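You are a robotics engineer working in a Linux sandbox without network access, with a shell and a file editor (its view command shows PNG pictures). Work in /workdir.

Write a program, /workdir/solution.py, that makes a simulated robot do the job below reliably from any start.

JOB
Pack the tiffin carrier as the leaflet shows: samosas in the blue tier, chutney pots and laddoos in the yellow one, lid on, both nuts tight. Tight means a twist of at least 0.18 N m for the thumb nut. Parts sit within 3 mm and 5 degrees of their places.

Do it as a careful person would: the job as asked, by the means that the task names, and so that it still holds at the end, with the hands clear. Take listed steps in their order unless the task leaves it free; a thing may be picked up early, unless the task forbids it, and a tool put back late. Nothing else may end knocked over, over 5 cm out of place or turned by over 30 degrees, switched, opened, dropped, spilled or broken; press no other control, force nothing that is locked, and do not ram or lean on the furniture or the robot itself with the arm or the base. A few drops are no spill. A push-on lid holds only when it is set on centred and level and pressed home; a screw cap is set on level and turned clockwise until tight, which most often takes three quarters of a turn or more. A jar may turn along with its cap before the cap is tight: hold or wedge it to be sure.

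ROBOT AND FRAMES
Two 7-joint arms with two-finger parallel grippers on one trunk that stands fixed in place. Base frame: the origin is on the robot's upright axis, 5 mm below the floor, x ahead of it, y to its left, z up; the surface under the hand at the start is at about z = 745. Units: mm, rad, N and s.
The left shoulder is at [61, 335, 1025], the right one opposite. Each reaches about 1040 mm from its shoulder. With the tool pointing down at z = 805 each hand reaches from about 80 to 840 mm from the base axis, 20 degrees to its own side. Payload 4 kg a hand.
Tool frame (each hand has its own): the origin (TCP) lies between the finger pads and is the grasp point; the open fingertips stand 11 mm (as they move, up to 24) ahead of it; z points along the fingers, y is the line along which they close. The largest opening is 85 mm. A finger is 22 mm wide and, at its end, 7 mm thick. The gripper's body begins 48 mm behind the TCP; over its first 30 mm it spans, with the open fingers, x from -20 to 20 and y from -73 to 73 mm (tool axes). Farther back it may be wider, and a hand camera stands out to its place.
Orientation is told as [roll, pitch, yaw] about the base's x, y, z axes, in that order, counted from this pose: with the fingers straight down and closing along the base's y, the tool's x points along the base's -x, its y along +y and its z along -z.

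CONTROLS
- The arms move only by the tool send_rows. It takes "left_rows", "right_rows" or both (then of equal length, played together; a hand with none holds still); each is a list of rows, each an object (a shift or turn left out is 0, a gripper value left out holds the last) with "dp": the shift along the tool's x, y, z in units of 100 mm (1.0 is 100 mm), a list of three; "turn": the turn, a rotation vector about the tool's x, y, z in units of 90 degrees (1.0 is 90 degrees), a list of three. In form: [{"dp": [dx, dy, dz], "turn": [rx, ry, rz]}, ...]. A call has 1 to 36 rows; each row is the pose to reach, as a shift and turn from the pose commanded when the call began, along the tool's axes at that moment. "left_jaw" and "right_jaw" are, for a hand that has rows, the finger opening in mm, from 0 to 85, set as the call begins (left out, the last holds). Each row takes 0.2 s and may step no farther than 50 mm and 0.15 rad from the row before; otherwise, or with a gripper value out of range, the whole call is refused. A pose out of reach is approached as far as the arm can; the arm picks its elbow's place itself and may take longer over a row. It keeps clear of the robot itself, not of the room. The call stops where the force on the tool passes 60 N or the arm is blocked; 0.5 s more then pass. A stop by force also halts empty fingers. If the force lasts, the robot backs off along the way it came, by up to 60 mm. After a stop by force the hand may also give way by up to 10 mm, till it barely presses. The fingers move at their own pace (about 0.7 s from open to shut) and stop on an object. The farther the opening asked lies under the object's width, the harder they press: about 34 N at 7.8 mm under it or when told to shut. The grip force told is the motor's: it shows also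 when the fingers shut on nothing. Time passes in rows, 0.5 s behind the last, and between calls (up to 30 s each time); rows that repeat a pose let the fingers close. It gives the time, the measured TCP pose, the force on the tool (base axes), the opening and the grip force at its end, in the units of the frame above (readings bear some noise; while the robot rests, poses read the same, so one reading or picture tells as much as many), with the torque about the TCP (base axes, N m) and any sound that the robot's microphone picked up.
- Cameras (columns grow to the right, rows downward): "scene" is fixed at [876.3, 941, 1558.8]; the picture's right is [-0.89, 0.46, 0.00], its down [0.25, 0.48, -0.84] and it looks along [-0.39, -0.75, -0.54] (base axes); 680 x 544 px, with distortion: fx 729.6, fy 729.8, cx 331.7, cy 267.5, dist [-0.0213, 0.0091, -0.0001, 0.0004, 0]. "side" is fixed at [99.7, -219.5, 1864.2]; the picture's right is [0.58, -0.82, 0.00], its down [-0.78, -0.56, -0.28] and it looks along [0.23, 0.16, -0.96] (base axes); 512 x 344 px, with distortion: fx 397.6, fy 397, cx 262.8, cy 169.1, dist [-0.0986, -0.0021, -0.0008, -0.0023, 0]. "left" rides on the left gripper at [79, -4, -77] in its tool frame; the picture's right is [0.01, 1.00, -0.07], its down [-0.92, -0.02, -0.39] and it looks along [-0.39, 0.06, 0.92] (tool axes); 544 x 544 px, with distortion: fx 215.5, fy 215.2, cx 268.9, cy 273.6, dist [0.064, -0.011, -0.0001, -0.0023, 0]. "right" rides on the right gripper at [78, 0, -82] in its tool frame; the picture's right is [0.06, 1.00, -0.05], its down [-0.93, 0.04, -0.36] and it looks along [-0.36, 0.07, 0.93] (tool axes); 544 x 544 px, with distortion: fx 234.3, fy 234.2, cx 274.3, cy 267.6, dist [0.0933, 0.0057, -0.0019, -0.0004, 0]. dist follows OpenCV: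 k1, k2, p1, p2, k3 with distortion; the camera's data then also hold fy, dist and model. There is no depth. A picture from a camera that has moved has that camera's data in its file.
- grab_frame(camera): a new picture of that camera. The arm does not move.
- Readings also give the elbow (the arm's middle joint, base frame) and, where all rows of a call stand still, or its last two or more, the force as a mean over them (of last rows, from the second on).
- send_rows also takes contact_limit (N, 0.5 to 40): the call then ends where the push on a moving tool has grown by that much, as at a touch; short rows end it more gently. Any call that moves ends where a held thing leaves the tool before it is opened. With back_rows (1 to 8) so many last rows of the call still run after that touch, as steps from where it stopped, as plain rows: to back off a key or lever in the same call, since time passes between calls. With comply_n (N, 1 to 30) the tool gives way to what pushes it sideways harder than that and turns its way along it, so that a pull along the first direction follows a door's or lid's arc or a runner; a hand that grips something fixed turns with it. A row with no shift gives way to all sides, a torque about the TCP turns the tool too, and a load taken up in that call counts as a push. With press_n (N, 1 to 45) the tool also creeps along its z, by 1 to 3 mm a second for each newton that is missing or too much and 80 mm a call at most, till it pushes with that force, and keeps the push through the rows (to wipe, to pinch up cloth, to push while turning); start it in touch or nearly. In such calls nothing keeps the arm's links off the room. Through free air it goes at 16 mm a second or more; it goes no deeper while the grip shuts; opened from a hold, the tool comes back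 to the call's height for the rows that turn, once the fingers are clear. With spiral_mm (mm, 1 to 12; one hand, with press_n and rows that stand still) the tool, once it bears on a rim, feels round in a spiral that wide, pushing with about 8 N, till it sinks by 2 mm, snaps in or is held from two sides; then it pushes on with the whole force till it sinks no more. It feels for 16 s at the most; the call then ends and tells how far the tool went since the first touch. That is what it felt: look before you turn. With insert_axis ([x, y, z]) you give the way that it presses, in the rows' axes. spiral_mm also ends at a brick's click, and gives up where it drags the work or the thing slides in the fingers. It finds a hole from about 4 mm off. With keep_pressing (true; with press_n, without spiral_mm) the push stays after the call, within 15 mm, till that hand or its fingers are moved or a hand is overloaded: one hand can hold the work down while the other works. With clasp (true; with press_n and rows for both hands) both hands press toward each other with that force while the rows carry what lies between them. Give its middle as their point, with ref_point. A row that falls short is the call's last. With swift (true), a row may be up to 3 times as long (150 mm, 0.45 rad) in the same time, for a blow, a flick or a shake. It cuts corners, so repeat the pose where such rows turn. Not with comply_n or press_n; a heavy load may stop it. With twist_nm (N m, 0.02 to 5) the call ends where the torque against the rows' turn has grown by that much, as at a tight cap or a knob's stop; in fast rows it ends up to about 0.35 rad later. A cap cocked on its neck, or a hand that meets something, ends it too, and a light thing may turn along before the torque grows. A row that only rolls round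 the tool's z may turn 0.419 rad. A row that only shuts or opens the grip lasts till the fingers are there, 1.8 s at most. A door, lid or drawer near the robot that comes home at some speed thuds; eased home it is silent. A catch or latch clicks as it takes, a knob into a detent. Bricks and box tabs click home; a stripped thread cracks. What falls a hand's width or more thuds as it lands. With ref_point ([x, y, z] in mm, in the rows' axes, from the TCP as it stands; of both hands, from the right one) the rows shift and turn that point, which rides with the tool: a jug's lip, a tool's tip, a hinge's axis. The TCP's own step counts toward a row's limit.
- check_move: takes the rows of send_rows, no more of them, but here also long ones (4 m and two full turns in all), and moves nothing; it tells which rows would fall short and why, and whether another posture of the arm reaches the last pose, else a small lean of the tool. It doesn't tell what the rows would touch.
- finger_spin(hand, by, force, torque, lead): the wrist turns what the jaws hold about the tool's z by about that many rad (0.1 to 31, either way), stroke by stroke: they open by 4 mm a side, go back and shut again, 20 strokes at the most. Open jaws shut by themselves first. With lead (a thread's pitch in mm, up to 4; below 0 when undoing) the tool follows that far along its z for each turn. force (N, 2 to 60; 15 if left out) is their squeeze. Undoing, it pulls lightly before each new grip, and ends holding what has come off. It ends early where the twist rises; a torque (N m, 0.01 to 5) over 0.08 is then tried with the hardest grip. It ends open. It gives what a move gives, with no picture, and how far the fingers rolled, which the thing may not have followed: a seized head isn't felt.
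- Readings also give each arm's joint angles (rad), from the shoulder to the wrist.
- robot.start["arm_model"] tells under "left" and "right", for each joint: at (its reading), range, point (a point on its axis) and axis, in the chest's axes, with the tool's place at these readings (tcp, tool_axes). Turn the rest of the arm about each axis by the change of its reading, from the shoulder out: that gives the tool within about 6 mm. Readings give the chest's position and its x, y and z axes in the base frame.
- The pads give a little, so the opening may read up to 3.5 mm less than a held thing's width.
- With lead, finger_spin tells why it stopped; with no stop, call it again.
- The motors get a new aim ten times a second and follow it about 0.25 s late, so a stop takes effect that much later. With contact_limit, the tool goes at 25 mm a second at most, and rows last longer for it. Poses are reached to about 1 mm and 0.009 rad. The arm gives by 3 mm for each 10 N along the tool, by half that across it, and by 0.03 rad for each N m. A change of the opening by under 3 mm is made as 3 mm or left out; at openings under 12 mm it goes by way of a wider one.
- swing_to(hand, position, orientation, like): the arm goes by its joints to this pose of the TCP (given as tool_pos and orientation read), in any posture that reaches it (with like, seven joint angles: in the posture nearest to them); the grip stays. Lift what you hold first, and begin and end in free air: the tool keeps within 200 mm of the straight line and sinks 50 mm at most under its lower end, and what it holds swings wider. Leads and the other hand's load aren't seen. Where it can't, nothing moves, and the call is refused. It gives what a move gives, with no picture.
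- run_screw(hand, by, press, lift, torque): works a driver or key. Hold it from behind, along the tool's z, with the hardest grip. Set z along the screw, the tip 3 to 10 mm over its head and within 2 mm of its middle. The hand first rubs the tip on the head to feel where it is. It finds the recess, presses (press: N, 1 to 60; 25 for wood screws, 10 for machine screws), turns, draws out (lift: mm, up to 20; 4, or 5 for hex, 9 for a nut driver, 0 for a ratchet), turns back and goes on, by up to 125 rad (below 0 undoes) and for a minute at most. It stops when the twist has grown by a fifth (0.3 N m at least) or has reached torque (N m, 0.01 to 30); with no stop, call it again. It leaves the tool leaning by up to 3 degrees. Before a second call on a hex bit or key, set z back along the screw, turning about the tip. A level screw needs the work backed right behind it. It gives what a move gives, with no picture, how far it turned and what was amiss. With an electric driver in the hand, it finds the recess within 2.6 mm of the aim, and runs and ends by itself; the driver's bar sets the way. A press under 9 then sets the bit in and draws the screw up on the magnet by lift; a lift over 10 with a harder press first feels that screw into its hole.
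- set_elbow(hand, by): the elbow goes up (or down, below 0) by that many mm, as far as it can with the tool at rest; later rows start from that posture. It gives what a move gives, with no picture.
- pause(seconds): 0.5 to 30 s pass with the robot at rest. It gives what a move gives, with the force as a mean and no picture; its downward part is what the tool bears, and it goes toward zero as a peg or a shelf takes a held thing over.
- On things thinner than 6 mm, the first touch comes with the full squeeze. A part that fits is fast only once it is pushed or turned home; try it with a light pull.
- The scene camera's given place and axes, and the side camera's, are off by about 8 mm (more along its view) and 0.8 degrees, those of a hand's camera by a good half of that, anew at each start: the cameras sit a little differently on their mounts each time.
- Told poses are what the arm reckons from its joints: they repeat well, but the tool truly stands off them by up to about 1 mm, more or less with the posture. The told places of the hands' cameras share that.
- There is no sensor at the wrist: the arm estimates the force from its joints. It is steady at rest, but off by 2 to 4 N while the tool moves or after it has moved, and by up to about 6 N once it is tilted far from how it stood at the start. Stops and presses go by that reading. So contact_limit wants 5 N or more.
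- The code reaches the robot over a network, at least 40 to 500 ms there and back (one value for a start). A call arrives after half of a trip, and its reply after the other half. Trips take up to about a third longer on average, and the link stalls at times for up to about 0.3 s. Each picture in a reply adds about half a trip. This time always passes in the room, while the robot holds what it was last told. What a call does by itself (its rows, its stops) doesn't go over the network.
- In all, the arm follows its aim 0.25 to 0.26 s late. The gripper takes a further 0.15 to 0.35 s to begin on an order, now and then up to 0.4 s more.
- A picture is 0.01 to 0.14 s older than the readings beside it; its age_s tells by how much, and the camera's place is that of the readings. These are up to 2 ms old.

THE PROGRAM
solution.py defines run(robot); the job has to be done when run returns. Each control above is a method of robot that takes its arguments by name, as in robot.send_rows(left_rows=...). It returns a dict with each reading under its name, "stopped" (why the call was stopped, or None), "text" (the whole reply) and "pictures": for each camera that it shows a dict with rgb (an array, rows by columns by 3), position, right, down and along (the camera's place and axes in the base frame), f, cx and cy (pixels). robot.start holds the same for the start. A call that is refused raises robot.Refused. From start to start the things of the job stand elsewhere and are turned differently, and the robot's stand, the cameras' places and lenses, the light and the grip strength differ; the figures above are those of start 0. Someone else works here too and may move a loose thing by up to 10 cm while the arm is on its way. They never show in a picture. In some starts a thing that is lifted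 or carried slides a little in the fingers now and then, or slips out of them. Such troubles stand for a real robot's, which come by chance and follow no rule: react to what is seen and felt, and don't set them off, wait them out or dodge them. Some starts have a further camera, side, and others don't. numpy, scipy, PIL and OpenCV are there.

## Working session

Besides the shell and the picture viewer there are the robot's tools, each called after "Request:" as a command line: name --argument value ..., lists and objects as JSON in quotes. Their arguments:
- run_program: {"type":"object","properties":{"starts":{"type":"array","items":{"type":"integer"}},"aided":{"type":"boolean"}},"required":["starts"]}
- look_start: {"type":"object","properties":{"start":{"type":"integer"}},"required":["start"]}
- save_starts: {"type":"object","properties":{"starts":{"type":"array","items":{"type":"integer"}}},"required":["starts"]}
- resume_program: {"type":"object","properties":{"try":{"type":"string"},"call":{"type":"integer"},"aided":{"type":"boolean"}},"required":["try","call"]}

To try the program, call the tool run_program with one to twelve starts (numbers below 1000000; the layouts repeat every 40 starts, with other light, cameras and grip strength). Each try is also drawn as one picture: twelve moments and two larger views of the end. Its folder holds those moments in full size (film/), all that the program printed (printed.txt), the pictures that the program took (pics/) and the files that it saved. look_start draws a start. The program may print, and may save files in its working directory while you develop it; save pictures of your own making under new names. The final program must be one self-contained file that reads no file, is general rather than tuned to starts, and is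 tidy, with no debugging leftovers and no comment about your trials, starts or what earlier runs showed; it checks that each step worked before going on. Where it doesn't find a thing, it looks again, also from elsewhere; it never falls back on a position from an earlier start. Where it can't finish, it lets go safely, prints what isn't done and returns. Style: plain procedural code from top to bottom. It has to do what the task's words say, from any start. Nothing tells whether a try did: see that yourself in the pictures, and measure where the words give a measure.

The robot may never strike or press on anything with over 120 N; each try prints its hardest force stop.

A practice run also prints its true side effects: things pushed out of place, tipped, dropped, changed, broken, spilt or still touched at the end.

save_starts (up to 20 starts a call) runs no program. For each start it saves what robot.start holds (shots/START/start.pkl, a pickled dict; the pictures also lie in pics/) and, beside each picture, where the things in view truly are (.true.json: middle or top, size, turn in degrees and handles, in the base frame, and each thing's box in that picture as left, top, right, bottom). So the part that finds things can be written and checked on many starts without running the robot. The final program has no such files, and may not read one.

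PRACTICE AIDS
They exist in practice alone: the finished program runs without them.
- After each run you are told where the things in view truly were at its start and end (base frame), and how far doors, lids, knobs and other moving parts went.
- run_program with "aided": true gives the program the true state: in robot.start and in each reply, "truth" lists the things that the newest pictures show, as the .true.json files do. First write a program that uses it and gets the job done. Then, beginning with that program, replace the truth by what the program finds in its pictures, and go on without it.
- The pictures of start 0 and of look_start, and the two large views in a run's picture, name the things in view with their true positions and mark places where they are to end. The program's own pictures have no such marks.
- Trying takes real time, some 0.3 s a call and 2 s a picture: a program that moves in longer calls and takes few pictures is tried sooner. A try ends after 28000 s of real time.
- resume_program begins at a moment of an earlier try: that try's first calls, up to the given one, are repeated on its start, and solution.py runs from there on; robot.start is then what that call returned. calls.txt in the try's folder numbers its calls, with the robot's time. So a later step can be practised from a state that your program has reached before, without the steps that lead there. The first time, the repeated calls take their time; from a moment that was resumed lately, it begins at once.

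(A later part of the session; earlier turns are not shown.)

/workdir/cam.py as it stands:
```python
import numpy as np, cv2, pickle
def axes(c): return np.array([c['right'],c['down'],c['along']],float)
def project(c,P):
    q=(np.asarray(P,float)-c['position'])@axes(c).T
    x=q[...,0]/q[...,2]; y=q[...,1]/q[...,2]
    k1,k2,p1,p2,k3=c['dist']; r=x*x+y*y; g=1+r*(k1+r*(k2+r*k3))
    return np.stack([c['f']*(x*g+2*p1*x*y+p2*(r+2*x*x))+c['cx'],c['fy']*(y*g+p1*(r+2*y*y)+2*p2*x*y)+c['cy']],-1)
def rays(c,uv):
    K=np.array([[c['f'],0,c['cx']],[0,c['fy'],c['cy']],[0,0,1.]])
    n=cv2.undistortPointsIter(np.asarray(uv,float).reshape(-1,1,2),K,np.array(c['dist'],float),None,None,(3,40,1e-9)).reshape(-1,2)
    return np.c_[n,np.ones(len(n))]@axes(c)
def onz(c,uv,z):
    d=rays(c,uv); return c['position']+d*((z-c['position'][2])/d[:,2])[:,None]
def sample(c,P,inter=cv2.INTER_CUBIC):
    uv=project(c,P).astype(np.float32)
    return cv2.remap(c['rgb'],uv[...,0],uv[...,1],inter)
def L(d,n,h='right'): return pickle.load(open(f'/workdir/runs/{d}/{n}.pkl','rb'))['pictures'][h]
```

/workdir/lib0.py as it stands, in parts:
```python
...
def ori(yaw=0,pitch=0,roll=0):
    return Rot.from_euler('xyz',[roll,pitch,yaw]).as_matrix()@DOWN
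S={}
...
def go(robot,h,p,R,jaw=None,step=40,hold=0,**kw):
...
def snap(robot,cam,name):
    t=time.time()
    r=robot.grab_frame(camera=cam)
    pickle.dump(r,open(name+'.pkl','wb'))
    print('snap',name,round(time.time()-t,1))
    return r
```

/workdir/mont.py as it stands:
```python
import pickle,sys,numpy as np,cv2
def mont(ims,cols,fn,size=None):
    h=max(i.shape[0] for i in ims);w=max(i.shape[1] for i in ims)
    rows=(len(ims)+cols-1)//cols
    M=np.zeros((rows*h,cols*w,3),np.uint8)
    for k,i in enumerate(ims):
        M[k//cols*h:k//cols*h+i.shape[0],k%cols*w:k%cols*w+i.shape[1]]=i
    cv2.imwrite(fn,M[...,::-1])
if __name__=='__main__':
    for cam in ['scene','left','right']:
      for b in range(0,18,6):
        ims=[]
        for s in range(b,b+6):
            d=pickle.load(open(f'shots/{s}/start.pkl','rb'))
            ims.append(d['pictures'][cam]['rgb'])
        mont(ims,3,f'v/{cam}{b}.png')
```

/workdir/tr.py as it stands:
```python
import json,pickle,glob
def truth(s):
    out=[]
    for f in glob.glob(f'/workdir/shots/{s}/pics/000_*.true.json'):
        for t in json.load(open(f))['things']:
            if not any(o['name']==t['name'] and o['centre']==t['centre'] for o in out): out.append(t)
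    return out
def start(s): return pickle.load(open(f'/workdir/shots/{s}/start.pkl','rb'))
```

View /workdir/v/a.png

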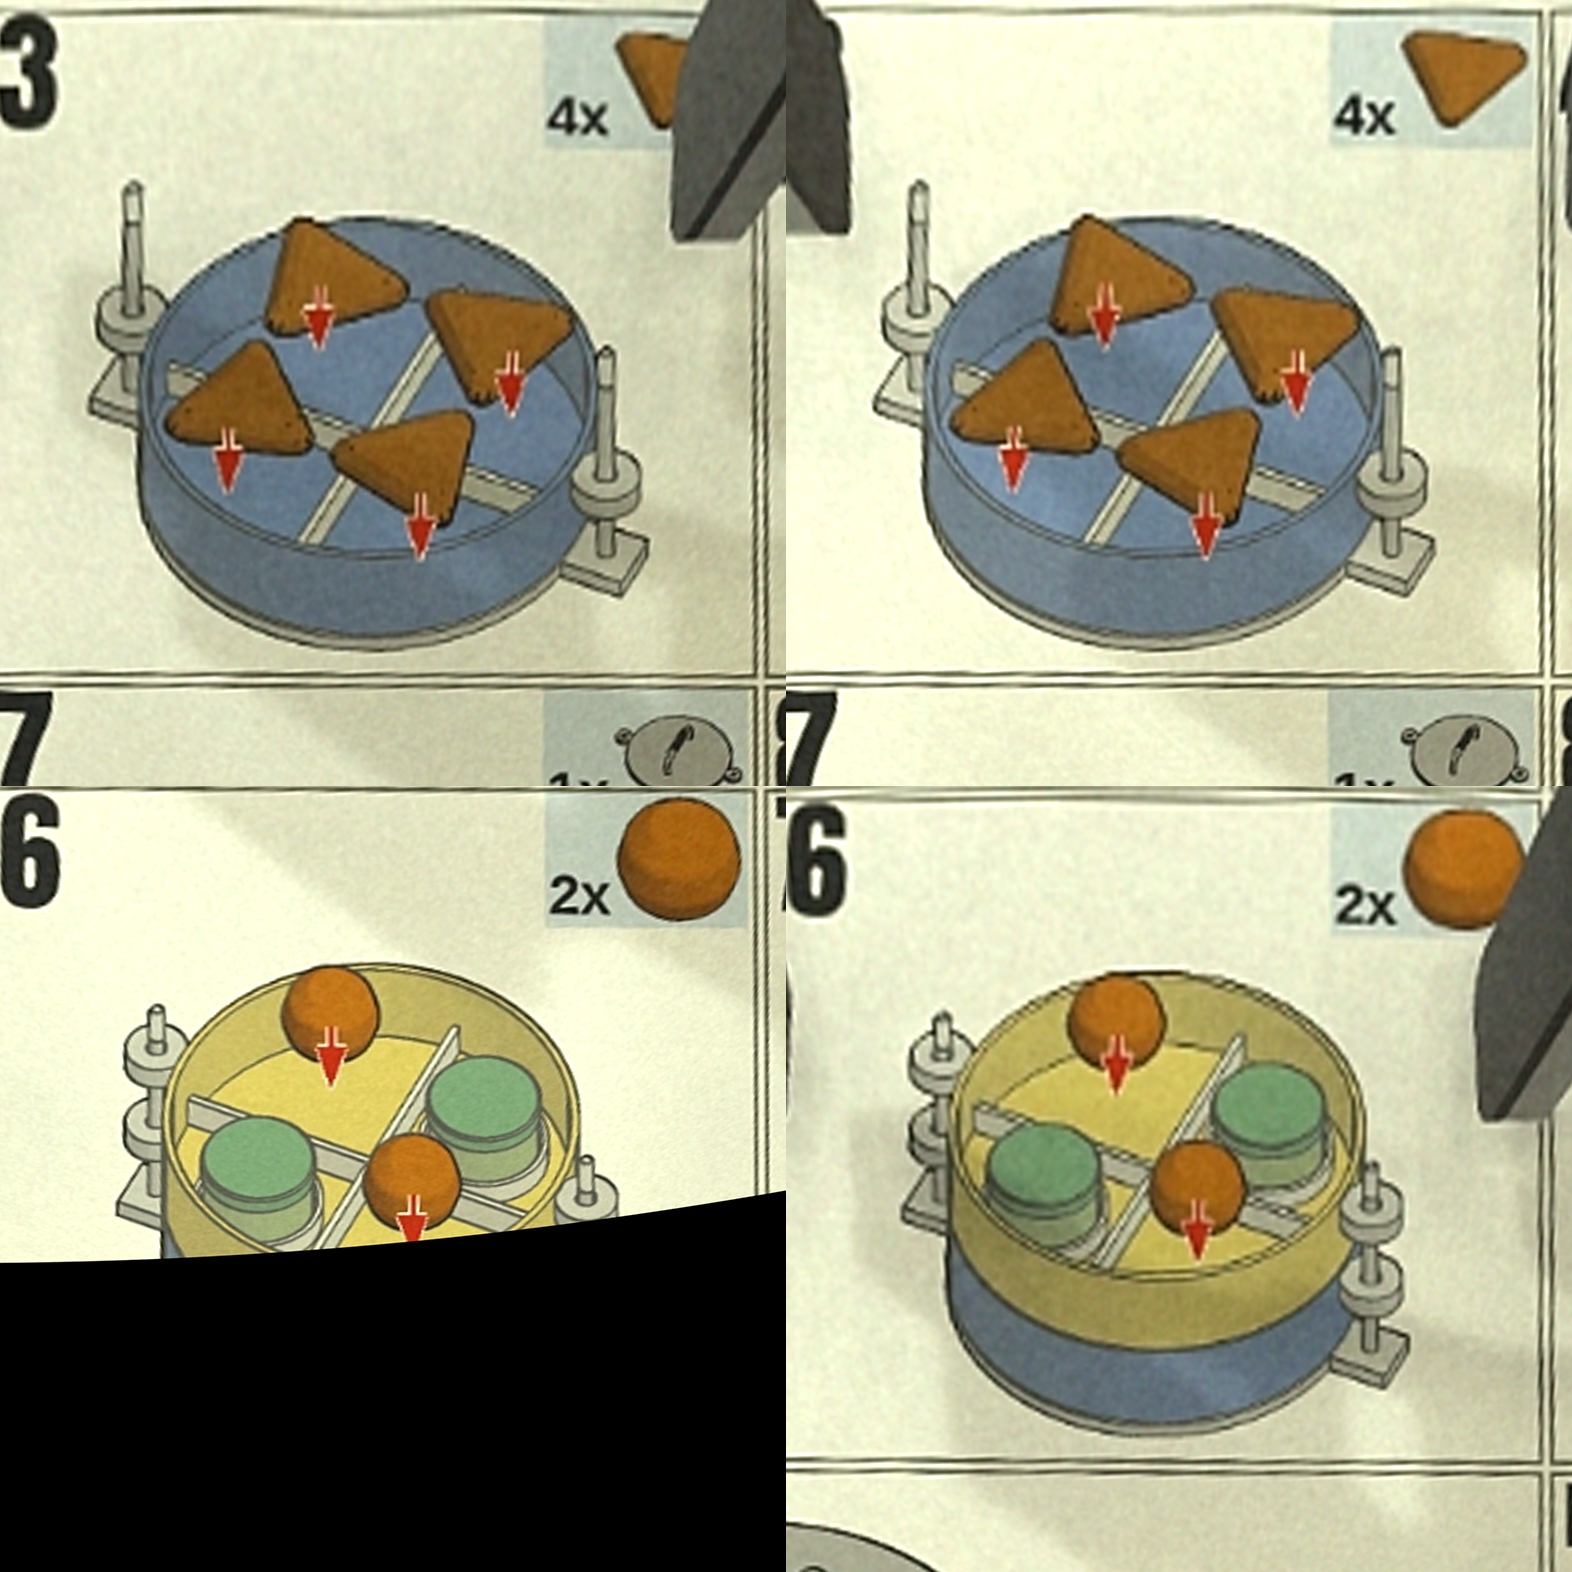

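```bash
cd /workdir; python3 - <<'E'
from tr import *
import numpy as np
for s in range(20):
    d=start(s);T=truth(s)
    sh={h:np.array(d['arm_model'][h]['point'][0])[:2]+d['chest position'][:2] for h in('left','right')}
    f=[t for t in T if t['name']=='tiffin frame'][0]
    a=np.radians(f['yaw']);c=np.array(f['centre'][:2]);e=np.array([np.cos(a),np.sin(a)])*f['size'][0]/193*86
    D=lambda p:tuple(int(np.linalg.norm(np.array(p[:2])-sh[h])) for h in sh)
    print(s,d['chest position'],sh['left'],'frame',D(c),D(c+e),D(c-e),[(t['name'][:8],D(t['centre'])) for t in T if D(t['centre'])[1]>705 and 'leaf' not in t['name'] and 'frame' not in t['name']])
E
cat lib0.py > solution.py; cat >> solution.py <<'E'
def rel(robot,h,dp=(0,0,0),turn=(0,0,0),n=1,hold=0,jaw=None,**kw):
    rows=[dict(dp=[x*k/n/100 for x in dp],turn=[x*k/n/(np.pi/2) for x in turn]) for k in range(1,n+1)]
    a={h+'_rows':rows+rows[-1:]*hold}
    if jaw is not None: a[h+'_jaw']=jaw
    r=robot.send_rows(**a,**kw);S['r']=r
    print('rel',dp,turn,hold,jaw,'->',r[h+'_tool_pos'],r[h+'_orientation'],r[h+'_wrist_force'],'w',r[h+'_grip_width'],r[h+'_finger_force'],r['stopped'])
    return r
def run(robot):
    S['r']=robot.start
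    h='right'
    go(robot,'left',[400,380,1040],ori())
    go(robot,h,[450,-260,900],ori())
    for i in range(3): rel(robot,h)
    for i in range(2): rel(robot,h,hold=5)
    for i in range(6): rel(robot,h,(0.3,0,0))
    for i in range(6): rel(robot,h,(-0.3,0,0))
    for i in range(4): rel(robot,h,(0,1,0))
    for i in range(4): rel(robot,h,(0,0,5))
    for i in range(4): rel(robot,h,turn=(0,0,0.003))
    for i in range(2): rel(robot,h,(0,0,30)); rel(robot,h,hold=5); rel(robot,h,(0,0,-30),hold=5)
    for w in [85,70,55,45,36,26,12,0]:
        go(robot,h,[450,-260,790],ori(),jaw=w,hold=4)
        r=rel(robot,h,(0,0,35),n=35,contact_limit=5)
        if w==85:
            print(r['text']); rel(robot,h); rel(robot,h,(0,0,-5))
    go(robot,h,[450,-260,900],ori(),jaw=60)
    go(robot,h,[611,-20,900],ori(1.0))
    go(robot,h,[611,-20,781],ori(1.0),jaw=50)
    for w in [44,41,38,35,32]: rel(robot,h,jaw=w,hold=3)
    rel(robot,h,(0,0,-20));rel(robot,h,(0,0,20));rel(robot,h,jaw=50,hold=3)
    go(robot,h,[611,-20,900],ori(1.0))
    go(robot,h,[344,-71,900],ori(np.pi/2),jaw=60)
    go(robot,h,[344,-71,778],ori(np.pi/2))
    snap(robot,h,'s0')
    for w in [53,50,47,44,41]: rel(robot,h,jaw=w,hold=3)
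    rel(robot,h,(0,0,-20));snap(robot,h,'s1');rel(robot,h,(0,0,20));rel(robot,h,jaw=60,hold=3)
    snap(robot,h,'s2')
    rel(robot,h,(0,0,-50))
E
```

```text
0 [0.2, 0.0, 1024.9] [ 60.2 330. ] frame (639, 498) (710, 480) (573, 529) []
1 [-0.1, 0.0, 1024.8] [ 59.9 330. ] frame (725, 629) (787, 609) (669, 660) [('yellow t', (619, 824)), ('laddoo', (466, 804)), ('laddoo', (372, 709)), ('thumb nu', (804, 734))]
2 [0.0, 0.1, 1024.9] [ 60.  330.1] frame (657, 544) (712, 507) (610, 592) [('blue tie', (546, 783)), ('laddoo', (389, 754))]
3 [0.1, -0.0, 1024.6] [ 60.1 330. ] frame (655, 503) (717, 472) (600, 548) []
4 [0.1, -0.0, 1024.7] [ 60.1 330. ] frame (704, 513) (626, 441) (785, 590) []
5 [-0.0, 0.1, 1024.8] [ 60.  330.1] frame (633, 616) (552, 551) (717, 687) [('laddoo', (344, 776)), ('laddoo', (244, 718))]
6 [0.1, 0.1, 1025.0] [ 60.1 330.1] frame (556, 607) (617, 573) (503, 651) [('chutney ', (365, 835)), ('laddoo', (245, 802)), ('tiffin l', (464, 782)), ('thumb nu', (574, 759))]
7 [-0.1, 0.1, 1024.8] [ 59.9 330.1] frame (602, 541) (678, 530) (530, 565) [('tiffin l', (537, 729))]
8 [-0.0, -0.0, 1024.7] [ 60. 330.] frame (572, 451) (634, 408) (517, 505) []
9 [0.0, -0.1, 1024.9] [ 60.  329.9] frame (575, 418) (627, 362) (531, 483) []
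10 [-0.1, -0.0, 1024.9] [ 59.9 330. ] frame (791, 709) (833, 674) (757, 754) [('yellow t', (1070, 774)), ('samosa', (633, 708)), ('samosa', (971, 744)), ('chutney ', (628, 898)), ('laddoo', (660, 806)), ('chutney ', (593, 780)), ('laddoo', (614, 749)), ('tiffin l', (774, 896)), ('thumb nu', (525, 727))]
11 [-0.0, 0.1, 1025.1] [ 60.  330.1] frame (706, 470) (773, 453) (644, 502) []
12 [0.1, -0.1, 1024.7] [ 60.1 329.9] frame (679, 450) (756, 444) (605, 472) []
13 [-0.0, -0.1, 1024.8] [ 60.  329.9] frame (648, 462) (713, 433) (590, 505) []
14 [-0.1, -0.1, 1024.7] [ 59.9 329.9] frame (682, 707) (599, 638) (766, 779) [('blue tie', (574, 820)), ('chutney ', (384, 768)), ('thumb nu', (837, 722))]
15 [0.0, 0.2, 1024.8] [ 60.  330.2] frame (627, 503) (683, 459) (579, 558) [('blue tie', (499, 727))]
16 [0.1, 0.0, 1024.8] [ 60.1 330. ] frame (581, 621) (658, 689) (507, 557) [('chutney ', (243, 744)), ('tiffin l', (489, 775))]
17 [0.0, 0.1, 1024.7] [ 60.  330.1] frame (775, 607) (852, 616) (702, 612) [('chutney ', (503, 752)), ('laddoo', (802, 754)), ('tiffin l', (653, 751)), ('thumb nu', (889, 731))]
18 [0.0, 0.2, 1024.9] [ 60.  330.2] frame (729, 558) (658, 478) (804, 640) [('yellow t', (545, 706))]
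19 [-0.0, 0.1, 1024.9] [ 60.  330.1] frame (694, 493) (755, 577) (639, 409) []
```

Request:
run_program --starts '[0]' --aided true

```text
start 0: the program ran to its end; ended at 123 s after 81 calls; force stops 0; side effects: none; picture: runs/004_start0/film.png
truly, at the start (base frame, mm): tiffin frame middle [513.0, -122.0, 806.0], turned -82.0 degrees; blue tier middle [537.0, -426.0, 772.0], turned -41.0 degrees; yellow tier middle [366.0, -422.0, 772.0], turned 84.0 degrees; samosa middle [333.0, 4.0, 763.0], turned -77.0 degrees; samosa middle [344.0, -71.0, 763.0], turned -90.0 degrees; samosa middle [323.0, 114.0, 763.0], turned -137.0 degrees; samosa middle [339.0, -248.0, 763.0], turned -57.0 degrees; chutney pot middle [416.0, 216.0, 768.0], turned 120.0 degrees; laddoo middle [334.0, 292.0, 760.0], turned -80.0 degrees; chutney pot middle [316.0, 178.0, 768.0], turned -73.0 degrees; laddoo middle [611.0, -20.0, 768.0], turned 145.0 degrees; tiffin lid middle [548.0, 97.0, 772.0], turned -47.0 degrees; thumb nut middle [411.0, -9.0, 760.0], turned 142.0 degrees; thumb nut middle [371.0, -181.0, 760.0], turned -52.0 degrees; grey pastry board middle [461.0, -151.0, 749.0], turned -89.0 degrees; tiffin carrier leaflet middle [795.0, -168.0, 889.0], turned -90.0 degrees
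truly, at the end (base frame, mm): tiffin frame middle [513.0, -122.0, 806.0], turned -82.0 degrees; blue tier middle [537.0, -426.0, 772.0], turned -41.0 degrees; yellow tier middle [366.0, -422.0, 772.0], turned 84.0 degrees; samosa middle [333.0, 4.0, 763.0], turned -77.0 degrees; samosa middle [344.0, -71.0, 763.0], turned -90.0 degrees; samosa middle [323.0, 114.0, 763.0], turned -137.0 degrees; samosa middle [339.0, -248.0, 763.0], turned -57.0 degrees; chutney pot middle [416.0, 216.0, 768.0], turned 120.0 degrees; laddoo middle [334.0, 292.0, 760.0], turned -80.0 degrees; chutney pot middle [316.0, 178.0, 768.0], turned -73.0 degrees; laddoo middle [612.0, -22.0, 768.0], turned 145.0 degrees; tiffin lid middle [548.0, 97.0, 772.0], turned -47.0 degrees; thumb nut middle [411.0, -9.0, 760.0], turned 142.0 degrees; thumb nut middle [371.0, -181.0, 760.0], turned -52.0 degrees; grey pastry board middle [461.0, -151.0, 749.0], turned -89.0 degrees
.7] w 60.3 0.1 None [] 89.9 1.3
right go [611 -20 900] err [-0.6  0.6 -0.7] [ 0.003  0.001 -0.002] F [0.5, -1.6, -0.1] w 60.3 0.0 None [] 93.5 2.0
right go [611 -20 781] err [ 1.  -0.4  1.2] [-0.    -0.004 -0.002] F [1.7, -0.5, -0.7] w 50.4 0.0 None [] 94.8 1.0
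rel (0, 0, 0) (0, 0, 0) 3 44 -> [611.7, -20.8, 781.7] [-0.002, 0.0, 0.998] [1.8, -0.6, -1.3] w 44.4 0.2 None
rel (0, 0, 0) (0, 0, 0) 3 41 -> [611.7, -20.7, 781.7] [-0.002, 0.0, 0.998] [1.8, -0.6, -1.3] w 41.1 0.1 None
rel (0, 0, 0) (0, 0, 0) 3 38 -> [611.7, -20.7, 781.7] [-0.002, 0.0, 0.998] [1.8, -0.7, -1.3] w 38.4 0.1 None
rel (0, 0, 0) (0, 0, 0) 3 35 -> [611.7, -20.7, 781.7] [-0.002, 0.0, 0.998] [1.8, -0.6, -1.3] w 35.7 0.1 None
rel (0, 0, 0) (0, 0, 0) 3 32 -> [611.7, -20.7, 781.9] [-0.002, 0.0, 0.998] [1.7, -0.7, -0.7] w 34.5 6.5 None
rel (0, 0, -20) (0, 0, 0) 0 None -> [611.0, -21.2, 800.8] [-0.002, 0.0, 0.998] [0.3, -1.7, 0.8] w 34.5 5.8 None
rel (0, 0, 20) (0, 0, 0) 0 None -> [611.6, -20.9, 781.6] [-0.002, 0.0, 0.998] [1.8, -1.2, -1.1] w 34.5 6.0 None
rel (0, 0, 0) (0, 0, 0) 3 50 -> [611.3, -21.1, 781.5] [-0.002, 0.0, 1.007] [1.5, -1.4, 0.1] w 50.4 0.1 None
right go [611 -20 900] err [ 0.   0.5 -0.1] [-0.001 -0.002 -0.002] F [1.3, -2.3, 1.4] w 50.4 0.1 None [] 106.9 1.1
right go [344 -71 900] err [-0.4  0.2  0.3] [-0.005 -0.002 -0.004] F [-0.1, -1.0, -0.1] w 60.3 0.2 None [] 109.0 1.2
right go [344 -71 778] err [-0.2  1.  -0.2] [ 0.     0.002 -0.004] F [1.0, -2.5, 0.0] w 60.3 0.1 None [] 110.6 0.9
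snap s0 0.6
rel (0, 0, 0) (0, 0, 0) 3 53 -> [343.9, -70.1, 778.1] [0.002, 0.0, 1.576] [1.2, -2.2, -0.4] w 53.1 0.1 None
rel (0, 0, 0) (0, 0, 0) 3 50 -> [343.9, -70.1, 778.1] [0.002, 0.0, 1.576] [1.3, -2.2, -0.4] w 50.4 0.1 None
rel (0, 0, 0) (0, 0, 0) 3 47 -> [343.9, -70.1, 778.1] [0.002, 0.0, 1.576] [1.2, -2.2, -0.2] w 47.1 0.0 None
rel (0, 0, 0) (0, 0, 0) 3 44 -> [343.9, -70.1, 778.1] [0.002, 0.0, 1.576] [1.2, -2.2, -0.1] w 44.7 0.9 None
rel (0, 0, 0) (0, 0, 0) 3 41 -> [343.8, -69.9, 778.4] [0.002, 0.0, 1.576] [1.0, -2.2, 0.4] w 43.5 7.1 None
rel (0, 0, -20) (0, 0, 0) 0 None -> [343.9, -70.3, 799.0] [0.002, 0.0, 1.576] [0.3, -0.2, 0.3] w 43.5 7.5 None
snap s1 0.8
rel (0, 0, 20) (0, 0, 0) 0 None -> [344.1, -69.7, 778.3] [0.003, 0.0, 1.576] [1.3, -0.1, 2.5] w 43.5 6.9 None
rel (0, 0, 0) (0, 0, 0) 3 60 -> [343.9, -70.0, 778.3] [0.002, 0.0, 1.576] [1.0, -0.1, 2.2] w 60.9 0.0 None
snap s2 0.5
rel (0, 0, -50) (0, 0, 0) 0 None -> [344.0, -69.8, 828.6] [0.002, 0.0, 1.576] [1.1, -0.3, 0.9] w 60.9 0.1 None
```

```bash
cd /workdir; cut -c1-260 runs/004_start0/printed.txt | sed 's/(0, 0, 0)/0/g; s/None//g'
```

```text
left go [ 400  380 1040] err [ 0.  -0.1 -0.2] [-0.003 -0.002 -0.   ] F [0.2, -0.4, 0.4] w 85.2 0.0  [] 2.7 1.6
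right go [ 450 -260  900] err [-0.6  0.   0.1] [ 0.002 -0.    -0.003] F [1.0, -1.4, -1.4] w 85.2 0.1  [] 4.2 0.9
rel 0 0 0  -> [449.3, -259.9, 900.1] [0.0, 0.0, -0.003] [1.1, -1.5, -1.3] w 85.2 0.1 
rel 0 0 0  -> [449.3, -259.9, 900.1] [0.0, 0.0, -0.003] [1.1, -1.4, -1.4] w 85.2 0.1 
rel 0 0 0  -> [449.3, -259.9, 900.1] [0.002, 0.0, -0.003] [1.0, -1.4, -1.3] w 85.2 0.2 
rel 0 0 5  -> [449.3, -259.9, 900.1] [0.0, 0.0, -0.003] [1.0, -1.5, -1.3] w 85.2 0.1 
rel 0 0 5  -> [449.3, -259.9, 900.1] [0.0, 0.0, -0.003] [1.1, -1.5, -1.4] w 85.2 0.0 
rel (0.3, 0, 0) 0 0  -> [449.3, -259.9, 900.1] [0.0, 0.0, -0.003] [1.1, -1.4, -1.4] w 85.2 0.1 
rel (0.3, 0, 0) 0 0  -> [449.3, -259.9, 900.1] [0.0, 0.0, -0.003] [1.1, -1.5, -1.3] w 85.2 0.1 
rel (0.3, 0, 0) 0 0  -> [449.3, -259.9, 900.1] [0.0, 0.0, -0.003] [1.1, -1.4, -1.3] w 85.2 0.0 
rel (0.3, 0, 0) 0 0  -> [449.3, -259.9, 900.1] [0.0, 0.0, -0.003] [1.1, -1.4, -1.4] w 85.2 0.1 
rel (0.3, 0, 0) 0 0  -> [448.4, -260.4, 900.2] [0.0, -0.002, -0.003] [1.4, -1.1, -1.6] w 85.2 0.0 
rel (0.3, 0, 0) 0 0  -> [448.4, -260.3, 899.8] [0.002, 0.0, -0.003] [1.1, -1.1, -1.9] w 85.2 0.1 
rel (-0.3, 0, 0) 0 0  -> [448.4, -260.3, 899.9] [0.0, 0.0, -0.003] [1.1, -1.1, -1.9] w 85.2 0.1 
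rel (-0.3, 0, 0) 0 0  -> [448.4, -260.3, 899.9] [0.0, 0.0, -0.003] [1.1, -1.1, -1.9] w 85.2 0.0 
rel (-0.3, 0, 0) 0 0  -> [448.4, -260.3, 899.9] [0.0, 0.0, -0.003] [1.1, -1.1, -1.9] w 85.2 0.0 
rel (-0.3, 0, 0) 0 0  -> [449.6, -260.8, 899.8] [0.002, 0.0, -0.003] [1.0, -1.2, -1.3] w 85.2 0.0 
rel (-0.3, 0, 0) 0 0  -> [449.6, -260.7, 899.9] [0.002, 0.0, -0.003] [0.9, -1.2, -1.3] w 85.2 0.1 
rel (-0.3, 0, 0) 0 0  -> [449.9, -259.7, 899.8] [0.0, 0.0, -0.003] [1.4, -1.7, -0.7] w 85.2 0.1 
rel (0, 1, 0) 0 0  -> [449.9, -259.7, 899.8] [0.002, 0.0, -0.003] [1.3, -1.6, -0.7] w 85.2 0.0 
rel (0, 1, 0) 0 0  -> [450.5, -258.7, 900.1] [0.0, 0.0, -0.003] [0.9, -1.6, -1.1] w 85.2 0.0 
rel (0, 1, 0) 0 0  -> [449.6, -257.5, 899.9] [0.0, 0.0, -0.003] [1.4, -1.3, -0.4] w 85.2 0.1 
rel (0, 1, 0) 0 0  -> [450.2, -256.7, 900.1] [0.0, 0.0, -0.003] [0.8, -1.1, -0.5] w 85.2 0.0 
rel (0, 0, 5) 0 0  -> [449.6, -256.0, 895.3] [0.0, 0.0, -0.002] [0.8, -0.3, 0.2] w 85.2 0.1 
rel (0, 0, 5) 0 0  -> [450.0, -255.7, 890.3] [0.002, 0.0, -0.003] [0.5, -1.5, -0.2] w 85.2 0.0 
rel (0, 0, 5) 0 0  -> [450.0, -255.8, 885.1] [0.0, 0.0, -0.003] [0.5, -1.2, 0.2] w 85.2 0.1 
rel (0, 0, 5) 0 0  -> [450.4, -256.0, 879.9] [0.0, 0.0, -0.002] [0.5, -0.2, -0.3] w 85.2 0.0 
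rel 0 (0, 0, 0.003) 0  -> [450.4, -255.9, 880.2] [0.0, 0.0, -0.003] [0.4, -0.2, -0.4] w 85.2 0.0 
rel 0 (0, 0, 0.003) 0  -> [450.4, -255.9, 880.2] [0.0, 0.0, -0.003] [0.4, -0.3, -0.4] w 85.2 0.1 
rel 0 (0, 0, 0.003) 0  -> [450.4, -255.9, 880.1] [0.0, 0.0, -0.003] [0.4, -0.3, -0.4] w 85.2 0.2 
rel 0 (0, 0, 0.003) 0  -> [450.4, -255.9, 880.1] [0.0, 0.0, -0.012] [-0.3, 0.1, -0.1] w 85.2 0.0 
rel (0, 0, 30) 0 0  -> [449.4, -256.2, 850.0] [0.0, 0.002, -0.012] [-0.2, -0.3, -0.1] w 85.2 0.0 
rel 0 0 5  -> [449.4, -256.4, 850.5] [0.0, 0.0, -0.012] [-0.4, -0.3, 0.0] w 85.2 0.0 
rel (0, 0, -30) 0 5  -> [449.9, -256.4, 879.7] [0.0, 0.0, -0.012] [2.4, 0.3, -0.6] w 85.2 0.1 
rel (0, 0, 30) 0 0  -> [449.8, -256.4, 849.2] [0.0, 0.002, -0.012] [1.5, -0.1, 0.1] w 85.2 0.0 
rel 0 0 5  -> [449.8, -256.3, 850.3] [0.0, 0.0, -0.012] [1.4, -0.1, 0.0] w 85.2 0.0 
rel (0, 0, -30) 0 5  -> [450.2, -256.3, 879.7] [0.002, 0.0, -0.012] [-0.8, 0.2, -1.0] w 85.2 0.1 
right go [ 450 -260  790] err [-0.3  0.1  0.2] [-0.    -0.002 -0.004] F [0.9, 0.2, -0.4] w 85.2 0.0  [] 39.9 1.1
rel (0, 0, 35) 0 0  -> [450.4, -260.0, 763.4] [0.0, -0.002, -0.004] [1.4, 1.3, 0.9] w 85.2 0.2 stopped in row 29 (right hand): the force on the tool changed by as much as was asked; the commanded pose now lies on the row's line, as far along as the
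clock: 46.4
left_tool_pos: [399.6, 380.2, 1039.8]
left_orientation: [-0.002, 0.0, 0.0]
left_wrist_force: [0.3, 0.6, 0.7]
left_torque: [-0.06, -0.03, 0.03]
left_grip_width: 85.2
left_finger_force: 0.1
left_joint angles: [-1.03, 0.227, -1.061, 1.747, 0.206, 1.286, 3.061]
left_elbow: [99.1, 410.8, 1436.0]
right_tool_pos: [450.4, -260.0, 763.4]
right_orientation: [0.0, -0.002, -0.004]
right_wrist_force: [1.4, 1.3, 0.9]
right_torque: [-0.16, 0.1, 0.13]
right_grip_width: 85.2
right_finger_force: 0.2
right_joint angles: [-0.339, 0.834, -0.77, 2.007, 0.934, 0.696, 2.098]
right_elbow: [349.0, -439.9, 1311.2]
right joints allow a turn about the tool's z of: [6.283, -1.222]
chest position: [0.2, 0.0, 1024.9]
chest axes: [[1.0, 0.0, 0.0], [0.0, 1.0, 0.0], [0.0, 0.0, 1.0]]
stopped in row 29 (right hand): the force on the tool changed by as much as was asked; the commanded pose now lies on the row's line, as far along as the tool got
rel 0 0 0  -> [450.4, -260.1, 763.5] [0.0, -0.002, -0.004] [1.2, 1.2, 0.6] w 85.2 0.2 
rel (0, 0, -5) 0 0  -> [450.0, -260.1, 768.0] [0.0, -0.002, -0.004] [2.4, 0.6, 0.2] w 85.2 0.1 
right go [ 450 -260  790] err [-0.3 -0.1  0.5] [ 0.    -0.002  0.005] F [0.6, -1.0, 0.6] w 70.5 0.1  [] 49.5 0.9
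rel (0, 0, 35) 0 0  -> [450.1, -260.1, 768.6] [0.0, -0.002, 0.005] [0.5, -0.6, 1.7] w 70.5 0.1 stopped in row 24 (right hand): the force on the tool changed by as much as was asked; the commanded pose now lies on the row's line, as far along as the
right go [ 450 -260  790] err [-0.8  0.3  0.1] [-0.004  0.007 -0.002] F [1.1, -2.6, 0.9] w 55.2 0.1  [] 56.6 1.4
rel (0, 0, 35) 0 0  -> [449.5, -260.1, 772.5] [-0.004, 0.007, -0.002] [1.7, -1.7, 1.3] w 55.2 0.1 stopped in row 21 (right hand): the force on the tool changed by as much as was asked; the commanded pose now lies on the row's line, as far along as 
right go [ 450 -260  790] err [-0.1  0.  -0.2] [-0.    -0.005 -0.002] F [0.4, 0.3, -0.3] w 45.3 0.0  [] 62.9 1.4
rel (0, 0, 35) 0 0  -> [450.1, -260.2, 774.4] [0.0, -0.005, -0.002] [1.4, 0.2, 1.1] w 45.3 0.0 stopped in row 18 (right hand): the force on the tool changed by as much as was asked; the commanded pose now lies on the row's line, as far along as the
right go [ 450 -260  790] err [ 0.4  0.5 -0.5] [0.005 0.003 0.007] F [2.3, 0.9, -0.5] w 36.3 0.1  [] 68.6 1.4
rel (0, 0, 35) 0 0  -> [450.1, -260.0, 775.5] [0.003, 0.003, 0.007] [1.7, -0.5, 1.1] w 36.3 0.0 stopped in row 16 (right hand): the force on the tool changed by as much as was asked; the commanded pose now lies on the row's line, as far along as th
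right go [ 450 -260  790] err [-0.1  0.8  0. ] [-0.    -0.003 -0.002] F [0.5, -0.5, -0.9] w 26.4 0.0  [] 74.1 1.4
rel (0, 0, 35) 0 0  -> [450.0, -260.0, 776.3] [0.0, -0.003, -0.002] [2.4, -1.2, 1.0] w 26.4 0.1 stopped in row 15 (right hand): the force on the tool changed by as much as was asked; the commanded pose now lies on the row's line, as far along as th
right go [ 450 -260  790] err [ 0.   0.2 -0.2] [-0.    -0.003 -0.002] F [2.6, -1.3, -0.3] w 12.3 0.0  [] 79.3 1.4
rel (0, 0, 35) 0 0  -> [450.1, -260.3, 776.7] [0.0, -0.003, -0.002] [2.3, -1.7, 1.3] w 12.3 0.1 stopped in row 15 (right hand): the force on the tool changed by as much as was asked; the commanded pose now lies on the row's line, as far along as th
right go [ 450 -260  790] err [-0.6  0.9  0.4] [-0.002  0.004  0.   ] F [0.8, -2.0, -0.1] w 0.0 25.2  [] 84.6 1.5
rel (0, 0, 35) 0 0  -> [450.0, -259.5, 776.4] [-0.002, 0.004, 0.0] [0.8, 0.1, 0.6] w 0.0 24.4 stopped in row 17 (right hand): the force on the tool changed by as much as was asked; the commanded pose now lies on the row's line, as far along as the 
right go [ 450 -260  900] err [0.  0.  0.2] [ 0.002  0.002 -0.   ] F [1.9, -0.2, -0.7] w 60.3 0.1  [] 89.9 1.3
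right go [611 -20 900] err [-0.6  0.6 -0.7] [ 0.003  0.001 -0.002] F [0.5, -1.6, -0.1] w 60.3 0.0  [] 93.5 2.0
right go [611 -20 781] err [ 1.  -0.4  1.2] [-0.    -0.004 -0.002] F [1.7, -0.5, -0.7] w 50.4 0.0  [] 94.8 1.0
rel 0 0 3 44 -> [611.7, -20.8, 781.7] [-0.002, 0.0, 0.998] [1.8, -0.6, -1.3] w 44.4 0.2 
rel 0 0 3 41 -> [611.7, -20.7, 781.7] [-0.002, 0.0, 0.998] [1.8, -0.6, -1.3] w 41.1 0.1 
rel 0 0 3 38 -> [611.7, -20.7, 781.7] [-0.002, 0.0, 0.998] [1.8, -0.7, -1.3] w 38.4 0.1 
rel 0 0 3 35 -> [611.7, -20.7, 781.7] [-0.002, 0.0, 0.998] [1.8, -0.6, -1.3] w 35.7 0.1 
rel 0 0 3 32 -> [611.7, -20.7, 781.9] [-0.002, 0.0, 0.998] [1.7, -0.7, -0.7] w 34.5 6.5 
rel (0, 0, -20) 0 0  -> [611.0, -21.2, 800.8] [-0.002, 0.0, 0.998] [0.3, -1.7, 0.8] w 34.5 5.8 
rel (0, 0, 20) 0 0  -> [611.6, -20.9, 781.6] [-0.002, 0.0, 0.998] [1.8, -1.2, -1.1] w 34.5 6.0 
rel 0 0 3 50 -> [611.3, -21.1, 781.5] [-0.002, 0.0, 1.007] [1.5, -1.4, 0.1] w 50.4 0.1 
right go [611 -20 900] err [ 0.   0.5 -0.1] [-0.001 -0.002 -0.002] F [1.3, -2.3, 1.4] w 50.4 0.1  [] 106.9 1.1
right go [344 -71 900] err [-0.4  0.2  0.3] [-0.005 -0.002 -0.004] F [-0.1, -1.0, -0.1] w 60.3 0.2  [] 109.0 1.2
right go [344 -71 778] err [-0.2  1.  -0.2] [ 0.     0.002 -0.004] F [1.0, -2.5, 0.0] w 60.3 0.1  [] 110.6 0.9
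snap s0 0.6
rel 0 0 3 53 -> [343.9, -70.1, 778.1] [0.002, 0.0, 1.576] [1.2, -2.2, -0.4] w 53.1 0.1 
rel 0 0 3 50 -> [343.9, -70.1, 778.1] [0.002, 0.0, 1.576] [1.3, -2.2, -0.4] w 50.4 0.1 
rel 0 0 3 47 -> [343.9, -70.1, 778.1] [0.002, 0.0, 1.576] [1.2, -2.2, -0.2] w 47.1 0.0 
rel 0 0 3 44 -> [343.9, -70.1, 778.1] [0.002, 0.0, 1.576] [1.2, -2.2, -0.1] w 44.7 0.9 
rel 0 0 3 41 -> [343.8, -69.9, 778.4] [0.002, 0.0, 1.576] [1.0, -2.2, 0.4] w 43.5 7.1 
rel (0, 0, -20) 0 0  -> [343.9, -70.3, 799.0] [0.002, 0.0, 1.576] [0.3, -0.2, 0.3] w 43.5 7.5 
snap s1 0.8
rel (0, 0, 20) 0 0  -> [344.1, -69.7, 778.3] [0.003, 0.0, 1.576] [1.3, -0.1, 2.5] w 43.5 6.9 
rel 0 0 3 60 -> [343.9, -70.0, 778.3] [0.002, 0.0, 1.576] [1.0, -0.1, 2.2] w 60.9 0.0 
snap s2 0.5
rel (0, 0, -50) 0 0  -> [344.0, -69.8, 828.6] [0.002, 0.0, 1.576] [1.1, -0.3, 0.9] w 60.9 0.1 
```

```bash
cd /workdir; cat > lib1.py <<'E'
import numpy as np, cv2, pickle, time
from scipy.spatial.transform import Rotation as Rot
DOWN=np.diag([-1.,1.,-1.])
def ori(yaw=0,pitch=0,roll=0):
    return Rot.from_euler('xyz',[roll,pitch,yaw]).as_matrix()@DOWN
S={}
def pose(h,r=None):
    r=r or S['r']
    o=r[h+'_orientation']
    return np.array(r[h+'_tool_pos'],float),ori(o[2],o[1],o[0])
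def init(robot):
    S['r']=robot.start; S['robot']=robot
    for h in ('left','right'):
        S[h]=pose(h); y=robot.start[h+'_orientation'][2]
        if h=='right' and y>0.6: y-=2*np.pi
        if h=='left' and y<-0.6: y+=2*np.pi
        S[h+'a']=np.array([y,robot.start[h+'_orientation'][1],0.])
def go(h,p,yaw=None,pitch=0,roll=0,jaw=None,step=40,hold=0,quiet=False,**kw):
    p0,R0=S[h]; a0=S[h+'a']; a=np.array([a0[0] if yaw is None else yaw,pitch,roll]); p=np.array(p,float)
    n=int(max(1,np.ceil(np.linalg.norm(p-p0)/step),np.ceil(np.linalg.norm(a-a0)/0.13)))
    P=[(p0+(p-p0)*k/n,ori(*(a0+(a-a0)*k/n))) for k in range(1,n+1)]
    P+=P[-1:]*hold
    while P:
        q,P=P[:36],P[36:]
        p0,R0=S[h]
        args={h+'_rows':[dict(dp=list(R0.T@(x-p0)/100),turn=list(Rot.from_matrix(R0.T@R).as_rotvec()/(np.pi/2))) for x,R in q]}
        if jaw is not None: args[h+'_jaw']=jaw
        r=S['r']=S['robot'].send_rows(**args,**kw)
        S[h]=q[-1]
        if r['stopped']:
            d=q[-1][0]-p0
            S[h]=(p0+d*((pose(h)[0]-p0)@d)/(d@d+1e-9),q[-1][1]); break
    S[h+'a']=a
    p1,R1=pose(h)
    if not quiet or np.linalg.norm(p1-p)>3 or r['stopped']:
        print(h[0],np.round(p,1),np.round(a,2),'err',np.round(p1-p,1),np.round(Rot.from_matrix(R1@ori(*a).T).as_rotvec(),3),'F',r[h+'_wrist_force'],'w',r[h+'_grip_width'],r[h+'_finger_force'],(r['stopped'] or '')[:70],'j7',r[h+'_joint angles'][6],r[h+'_elbow'])
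    if np.linalg.norm(p1-S[h][0])>6: S[h]=(p1,R1)
    return r
PICS={}
def snap(h,name):
    r=S['robot'].grab_frame(camera=h)
    c=r['pictures'][h]; c['tool']=pose(h); c['jaw']=S['r'][h+'_grip_width']; c['hand']=h
    PICS.setdefault(name,[]).append(c)
    return r
def view(h,name,target,dist,yaw,pitch=0,roll=0,off=0.15):
    R=ori(yaw,pitch,roll); d=R@np.array([-off,0,1.]); d/=np.linalg.norm(d)
    go(h,np.array(target)-d*dist-R@[79,0,-80],yaw,pitch,roll,hold=2,quiet=True)
    snap(h,name)
E
cat lib1.py > solution.py; cat >> solution.py <<'E'
def run(robot):
    init(robot)
    T={}
    for t in robot.start['truth']: T.setdefault(t['name'],[]).append(t)
    go('left',[400,400,1040],1.57)
    h='right'
    print(robot.grab_frame(camera=h).keys())
    for name,k,d in [('yellow tier',0,170),('blue tier',0,170),('samosa',3,125),('thumb nut',1,125),('tiffin frame',0,135),('laddoo',1,200),('tiffin lid',0,150),('samosa',2,125),('chutney pot',1,125),('laddoo',0,130)]:
        t=T[name][k]; c=np.array(t['centre'][:2]+[t['foot_top_z'][1]])
        az=np.arctan2(c[1]+330,c[0]-60)
        go(h,[*S[h][0][:2],930],quiet=True)
        view(h,name+str(k),c,260,az-0.5)
        for y in (0.5,2.0,3.5,5.0):
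            view(h,name+str(k),c,d,az-y)
        view(h,name+str(k),c,d+20,az-4.7,-0.6)
        view(h,name+str(k),c,d+20,az-3.1,-0.6 if np.hypot(c[0]-60,c[1]+330)<480 else 0)
        view(h,name+str(k),c,d+20,az-1.6,-0.6)
        print(name,S['r'][h+'_joint angles'],S['r'][h+'_elbow'])
    pickle.dump(PICS,open('pics.pkl','wb'))
    go(h,[*S[h][0][:2],930],quiet=True)
    t=T['tiffin frame'][0]; a=np.radians(t['yaw']); p=np.array(t['centre'][:2])+86*np.array([np.cos(a),np.sin(a)])
    go(h,[*p,930],a,jaw=30)
    go(h,[*p,835],a,contact_limit=8)
    go(h,[*p,835],a,jaw=0,hold=5)
    go(h,[*p,845],a,contact_limit=20)
    go(h,[p[0],p[1]-70,845],a,contact_limit=20)
    go(h,[p[0],p[1]-70,835],a,contact_limit=20)
    go(h,S[h][0],a,jaw=30,hold=5)
    go(h,[*S[h][0][:2],930])
E
```

```text
(no output)
```

Request:
run_program --starts '[0]' --aided true

```text
start 0: the program crashed; ended at 250 s after 159 calls; force stops 0; side effects: none; picture: runs/005_start0/film.png
truly, at the start (base frame, mm): tiffin frame middle [513.0, -122.0, 806.0], turned -82.0 degrees; blue tier middle [537.0, -426.0, 772.0], turned -41.0 degrees; yellow tier middle [366.0, -422.0, 772.0], turned 84.0 degrees; samosa middle [333.0, 4.0, 763.0], turned -77.0 degrees; samosa middle [344.0, -71.0, 763.0], turned -90.0 degrees; samosa middle [323.0, 114.0, 763.0], turned -137.0 degrees; samosa middle [339.0, -248.0, 763.0], turned -57.0 degrees; chutney pot middle [416.0, 216.0, 768.0], turned 120.0 degrees; laddoo middle [334.0, 292.0, 760.0], turned -80.0 degrees; chutney pot middle [316.0, 178.0, 768.0], turned -73.0 degrees; laddoo middle [611.0, -20.0, 768.0], turned 145.0 degrees; tiffin lid middle [548.0, 97.0, 772.0], turned -47.0 degrees; thumb nut middle [411.0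, -9.0, 760.0], turned 142.0 degrees; thumb nut middle [371.0, -181.0, 760.0], turned -52.0 degrees; grey pastry board middle [461.0, -151.0, 749.0], turned -89.0 degrees; tiffin carrier leaflet middle [795.0, -168.0, 889.0], turned -90.0 degrees
truly, at the end (base frame, mm): tiffin frame middle [513.0, -122.0, 806.0], turned -82.0 degrees; blue tier middle [537.0, -426.0, 772.0], turned -41.0 degrees; yellow tier middle [366.0, -422.0, 772.0], turned 84.0 degrees; samosa middle [333.0, 4.0, 763.0], turned -77.0 degrees; samosa middle [344.0, -71.0, 763.0], turned -90.0 degrees; samosa middle [323.0, 114.0, 763.0], turned -137.0 degrees; samosa middle [339.0, -248.0, 763.0], turned -57.0 degrees; chutney pot middle [416.0, 216.0, 768.0], turned 120.0 degrees; laddoo middle [334.0, 292.0, 760.0], turned -80.0 degrees; chutney pot middle [316.0, 178.0, 768.0], turned -73.0 degrees; laddoo middle [611.0, -20.0, 768.0], turned 145.0 degrees; tiffin lid middle [548.0, 97.0, 772.0], turned -47.0 degrees; thumb nut middle [411.0, -9.0, 760.0], turned 142.0 degrees; thumb nut middle [371.0, -181.0, 760.0], turned -52.0 degrees
l [ 400.  400. 1040.] [1.57 0.   0.  ] err [-0.5  0.7 -0.1] [-0.003 -0.     0.006] F [-1.4, -1.5, -0.3] w 85.2 0.0  j7 1.772 [104.0, 346.8, 1443.1]
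dict_keys(['stopped', 'text', 'taken', 'truth', 'pictures'])
yellow tier [-0.382, 0.628, -0.911, 1.988, 0.862, 1.433, 0.262] [283.1, -428.2, 1368.0]
blue tier [-0.29, 0.887, -0.878, 1.459, 1.058, 1.635, 0.565] [366.8, -430.0, 1294.0]
samosa [-0.017, 1.021, -1.339, 2.162, 1.105, 1.695, -0.145] [415.0, -347.0, 1250.0]
thumb nut [0.138, 1.031, -1.257, 2.014, 1.178, 1.695, 0.021] [416.1, -291.0, 1245.8]
tiffin frame [0.239, 0.904, -1.047, 1.395, 1.138, 1.777, 0.627] [380.1, -260.8, 1289.3]
laddoo [0.607, 1.18, -0.925, 0.674, 1.321, 1.876, 0.99] [383.0, -115.9, 1189.9]
tiffin lid [0.768, 1.199, -0.846, 0.693, 1.279, 1.784, 1.016] [346.0, -64.0, 1182.3]
samosa [0.845, 1.063, -1.005, 1.436, 1.251, 1.672, 0.534] [307.9, -62.2, 1234.1]
chutney pot [0.958, 1.124, -1.009, 1.203, 1.307, 1.735, 0.693] [282.9, -25.8, 1212.1]
r [366.  316.7 953.1] [0.66 0.   0.  ] err [-10.  -36.1  -5.7] [ 0.     0.    -0.286] F [-0.7, -0.7, 0.4] w 85.2 0.2  j7 2.14 [298.1, -18.0, 1176.0]
Traceback (most recent call last):
  File "solution.py", line 62, in run
    view(h,name+str(k),c,d,az-y)
    ~~~~^^^^^^^^^^^^^^^^^^^^^^^^
  File "solution.py", line 47, in view
    go(h,np.array(target)-d*dist-R@[79,0,-80],yaw,pitch,roll,hold=2,quiet=True)
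    ~~^^^^^^^^^^^^^^^^^^^^^^^^^^^^^^^^^^^^^^^^^^^^^^^^^^^^^^^^^^^^^^^^^^^^^^^^^
  File "solution.py", line 28, in go
    r=S['r']=S['robot'].send_rows(**args,**kw)
             ~~~~~~~~~~~~~~~~~~~~^^^^^^^^^^^^^
Refused: row 1 steps farther than a row can; nothing moved
```

```bash
cd /workdir; cat >> cam.py <<'E'
import glob,json
def loadpics(d,h='*'):
    out=[]
    for f in sorted(glob.glob(f'/workdir/runs/{d}/pics/*_{h}.png'),key=lambda f:int(f.split('/')[-1].split('_')[0])):
        c=json.load(open(f[:-3]+'json'))
        for k in ('position','right','down','along','dist'): c[k]=np.array(c[k],float)
        c['rgb']=cv2.imread(f)[...,::-1].copy(); c['name']=f.split('/')[-1][:-4]
        out.append(c)
    return out
E
python3 - <<'E'
from cam import *
from mont import mont
C=loadpics('005_start0','right')[1:]
print(len(C))
def crop(c,r=70,z=2): return cv2.resize(c['rgb'][215-r:215+r,265-r:265+r],None,fx=z,fy=z,interpolation=cv2.INTER_CUBIC)
mont([crop(C[8*k+j]) for k in (2,3,5,8) for j in (1,2,3,5,6,7)],6,'v/a.png')
mont([C[8*k+j]['rgb'][:380] for k in (0,4,6) for j in (1,2,5)],3,'v/b.png')
E
cat lib1.py > solution.py; cat >> solution.py <<'E'
def run(robot):
    init(robot)
    T={}
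    for t in robot.start['truth']: T.setdefault(t['name'],[]).append(t)
    go('left',[400,400,1040],1.57)
    h='right'
    t=T['tiffin frame'][0]; a=np.radians(t['yaw']); p=np.array(t['centre'][:2])+86*np.array([np.cos(a),np.sin(a)])
    go(h,[*p,930],a,jaw=30)
    go(h,[*p,835],a,contact_limit=8)
    go(h,[*p,835],a,jaw=0,hold=5)
    go(h,[*p,845],a,contact_limit=20,hold=3)
    print(S['r']['right_torque'])
    go(h,[p[0],p[1]-70,845],a,contact_limit=20)
    go(h,[p[0],p[1]-70,835],a,contact_limit=20)
    go(h,S[h][0],a,jaw=30,hold=5)
    go(h,[*S[h][0][:2],930])
E
```

```text
74
```

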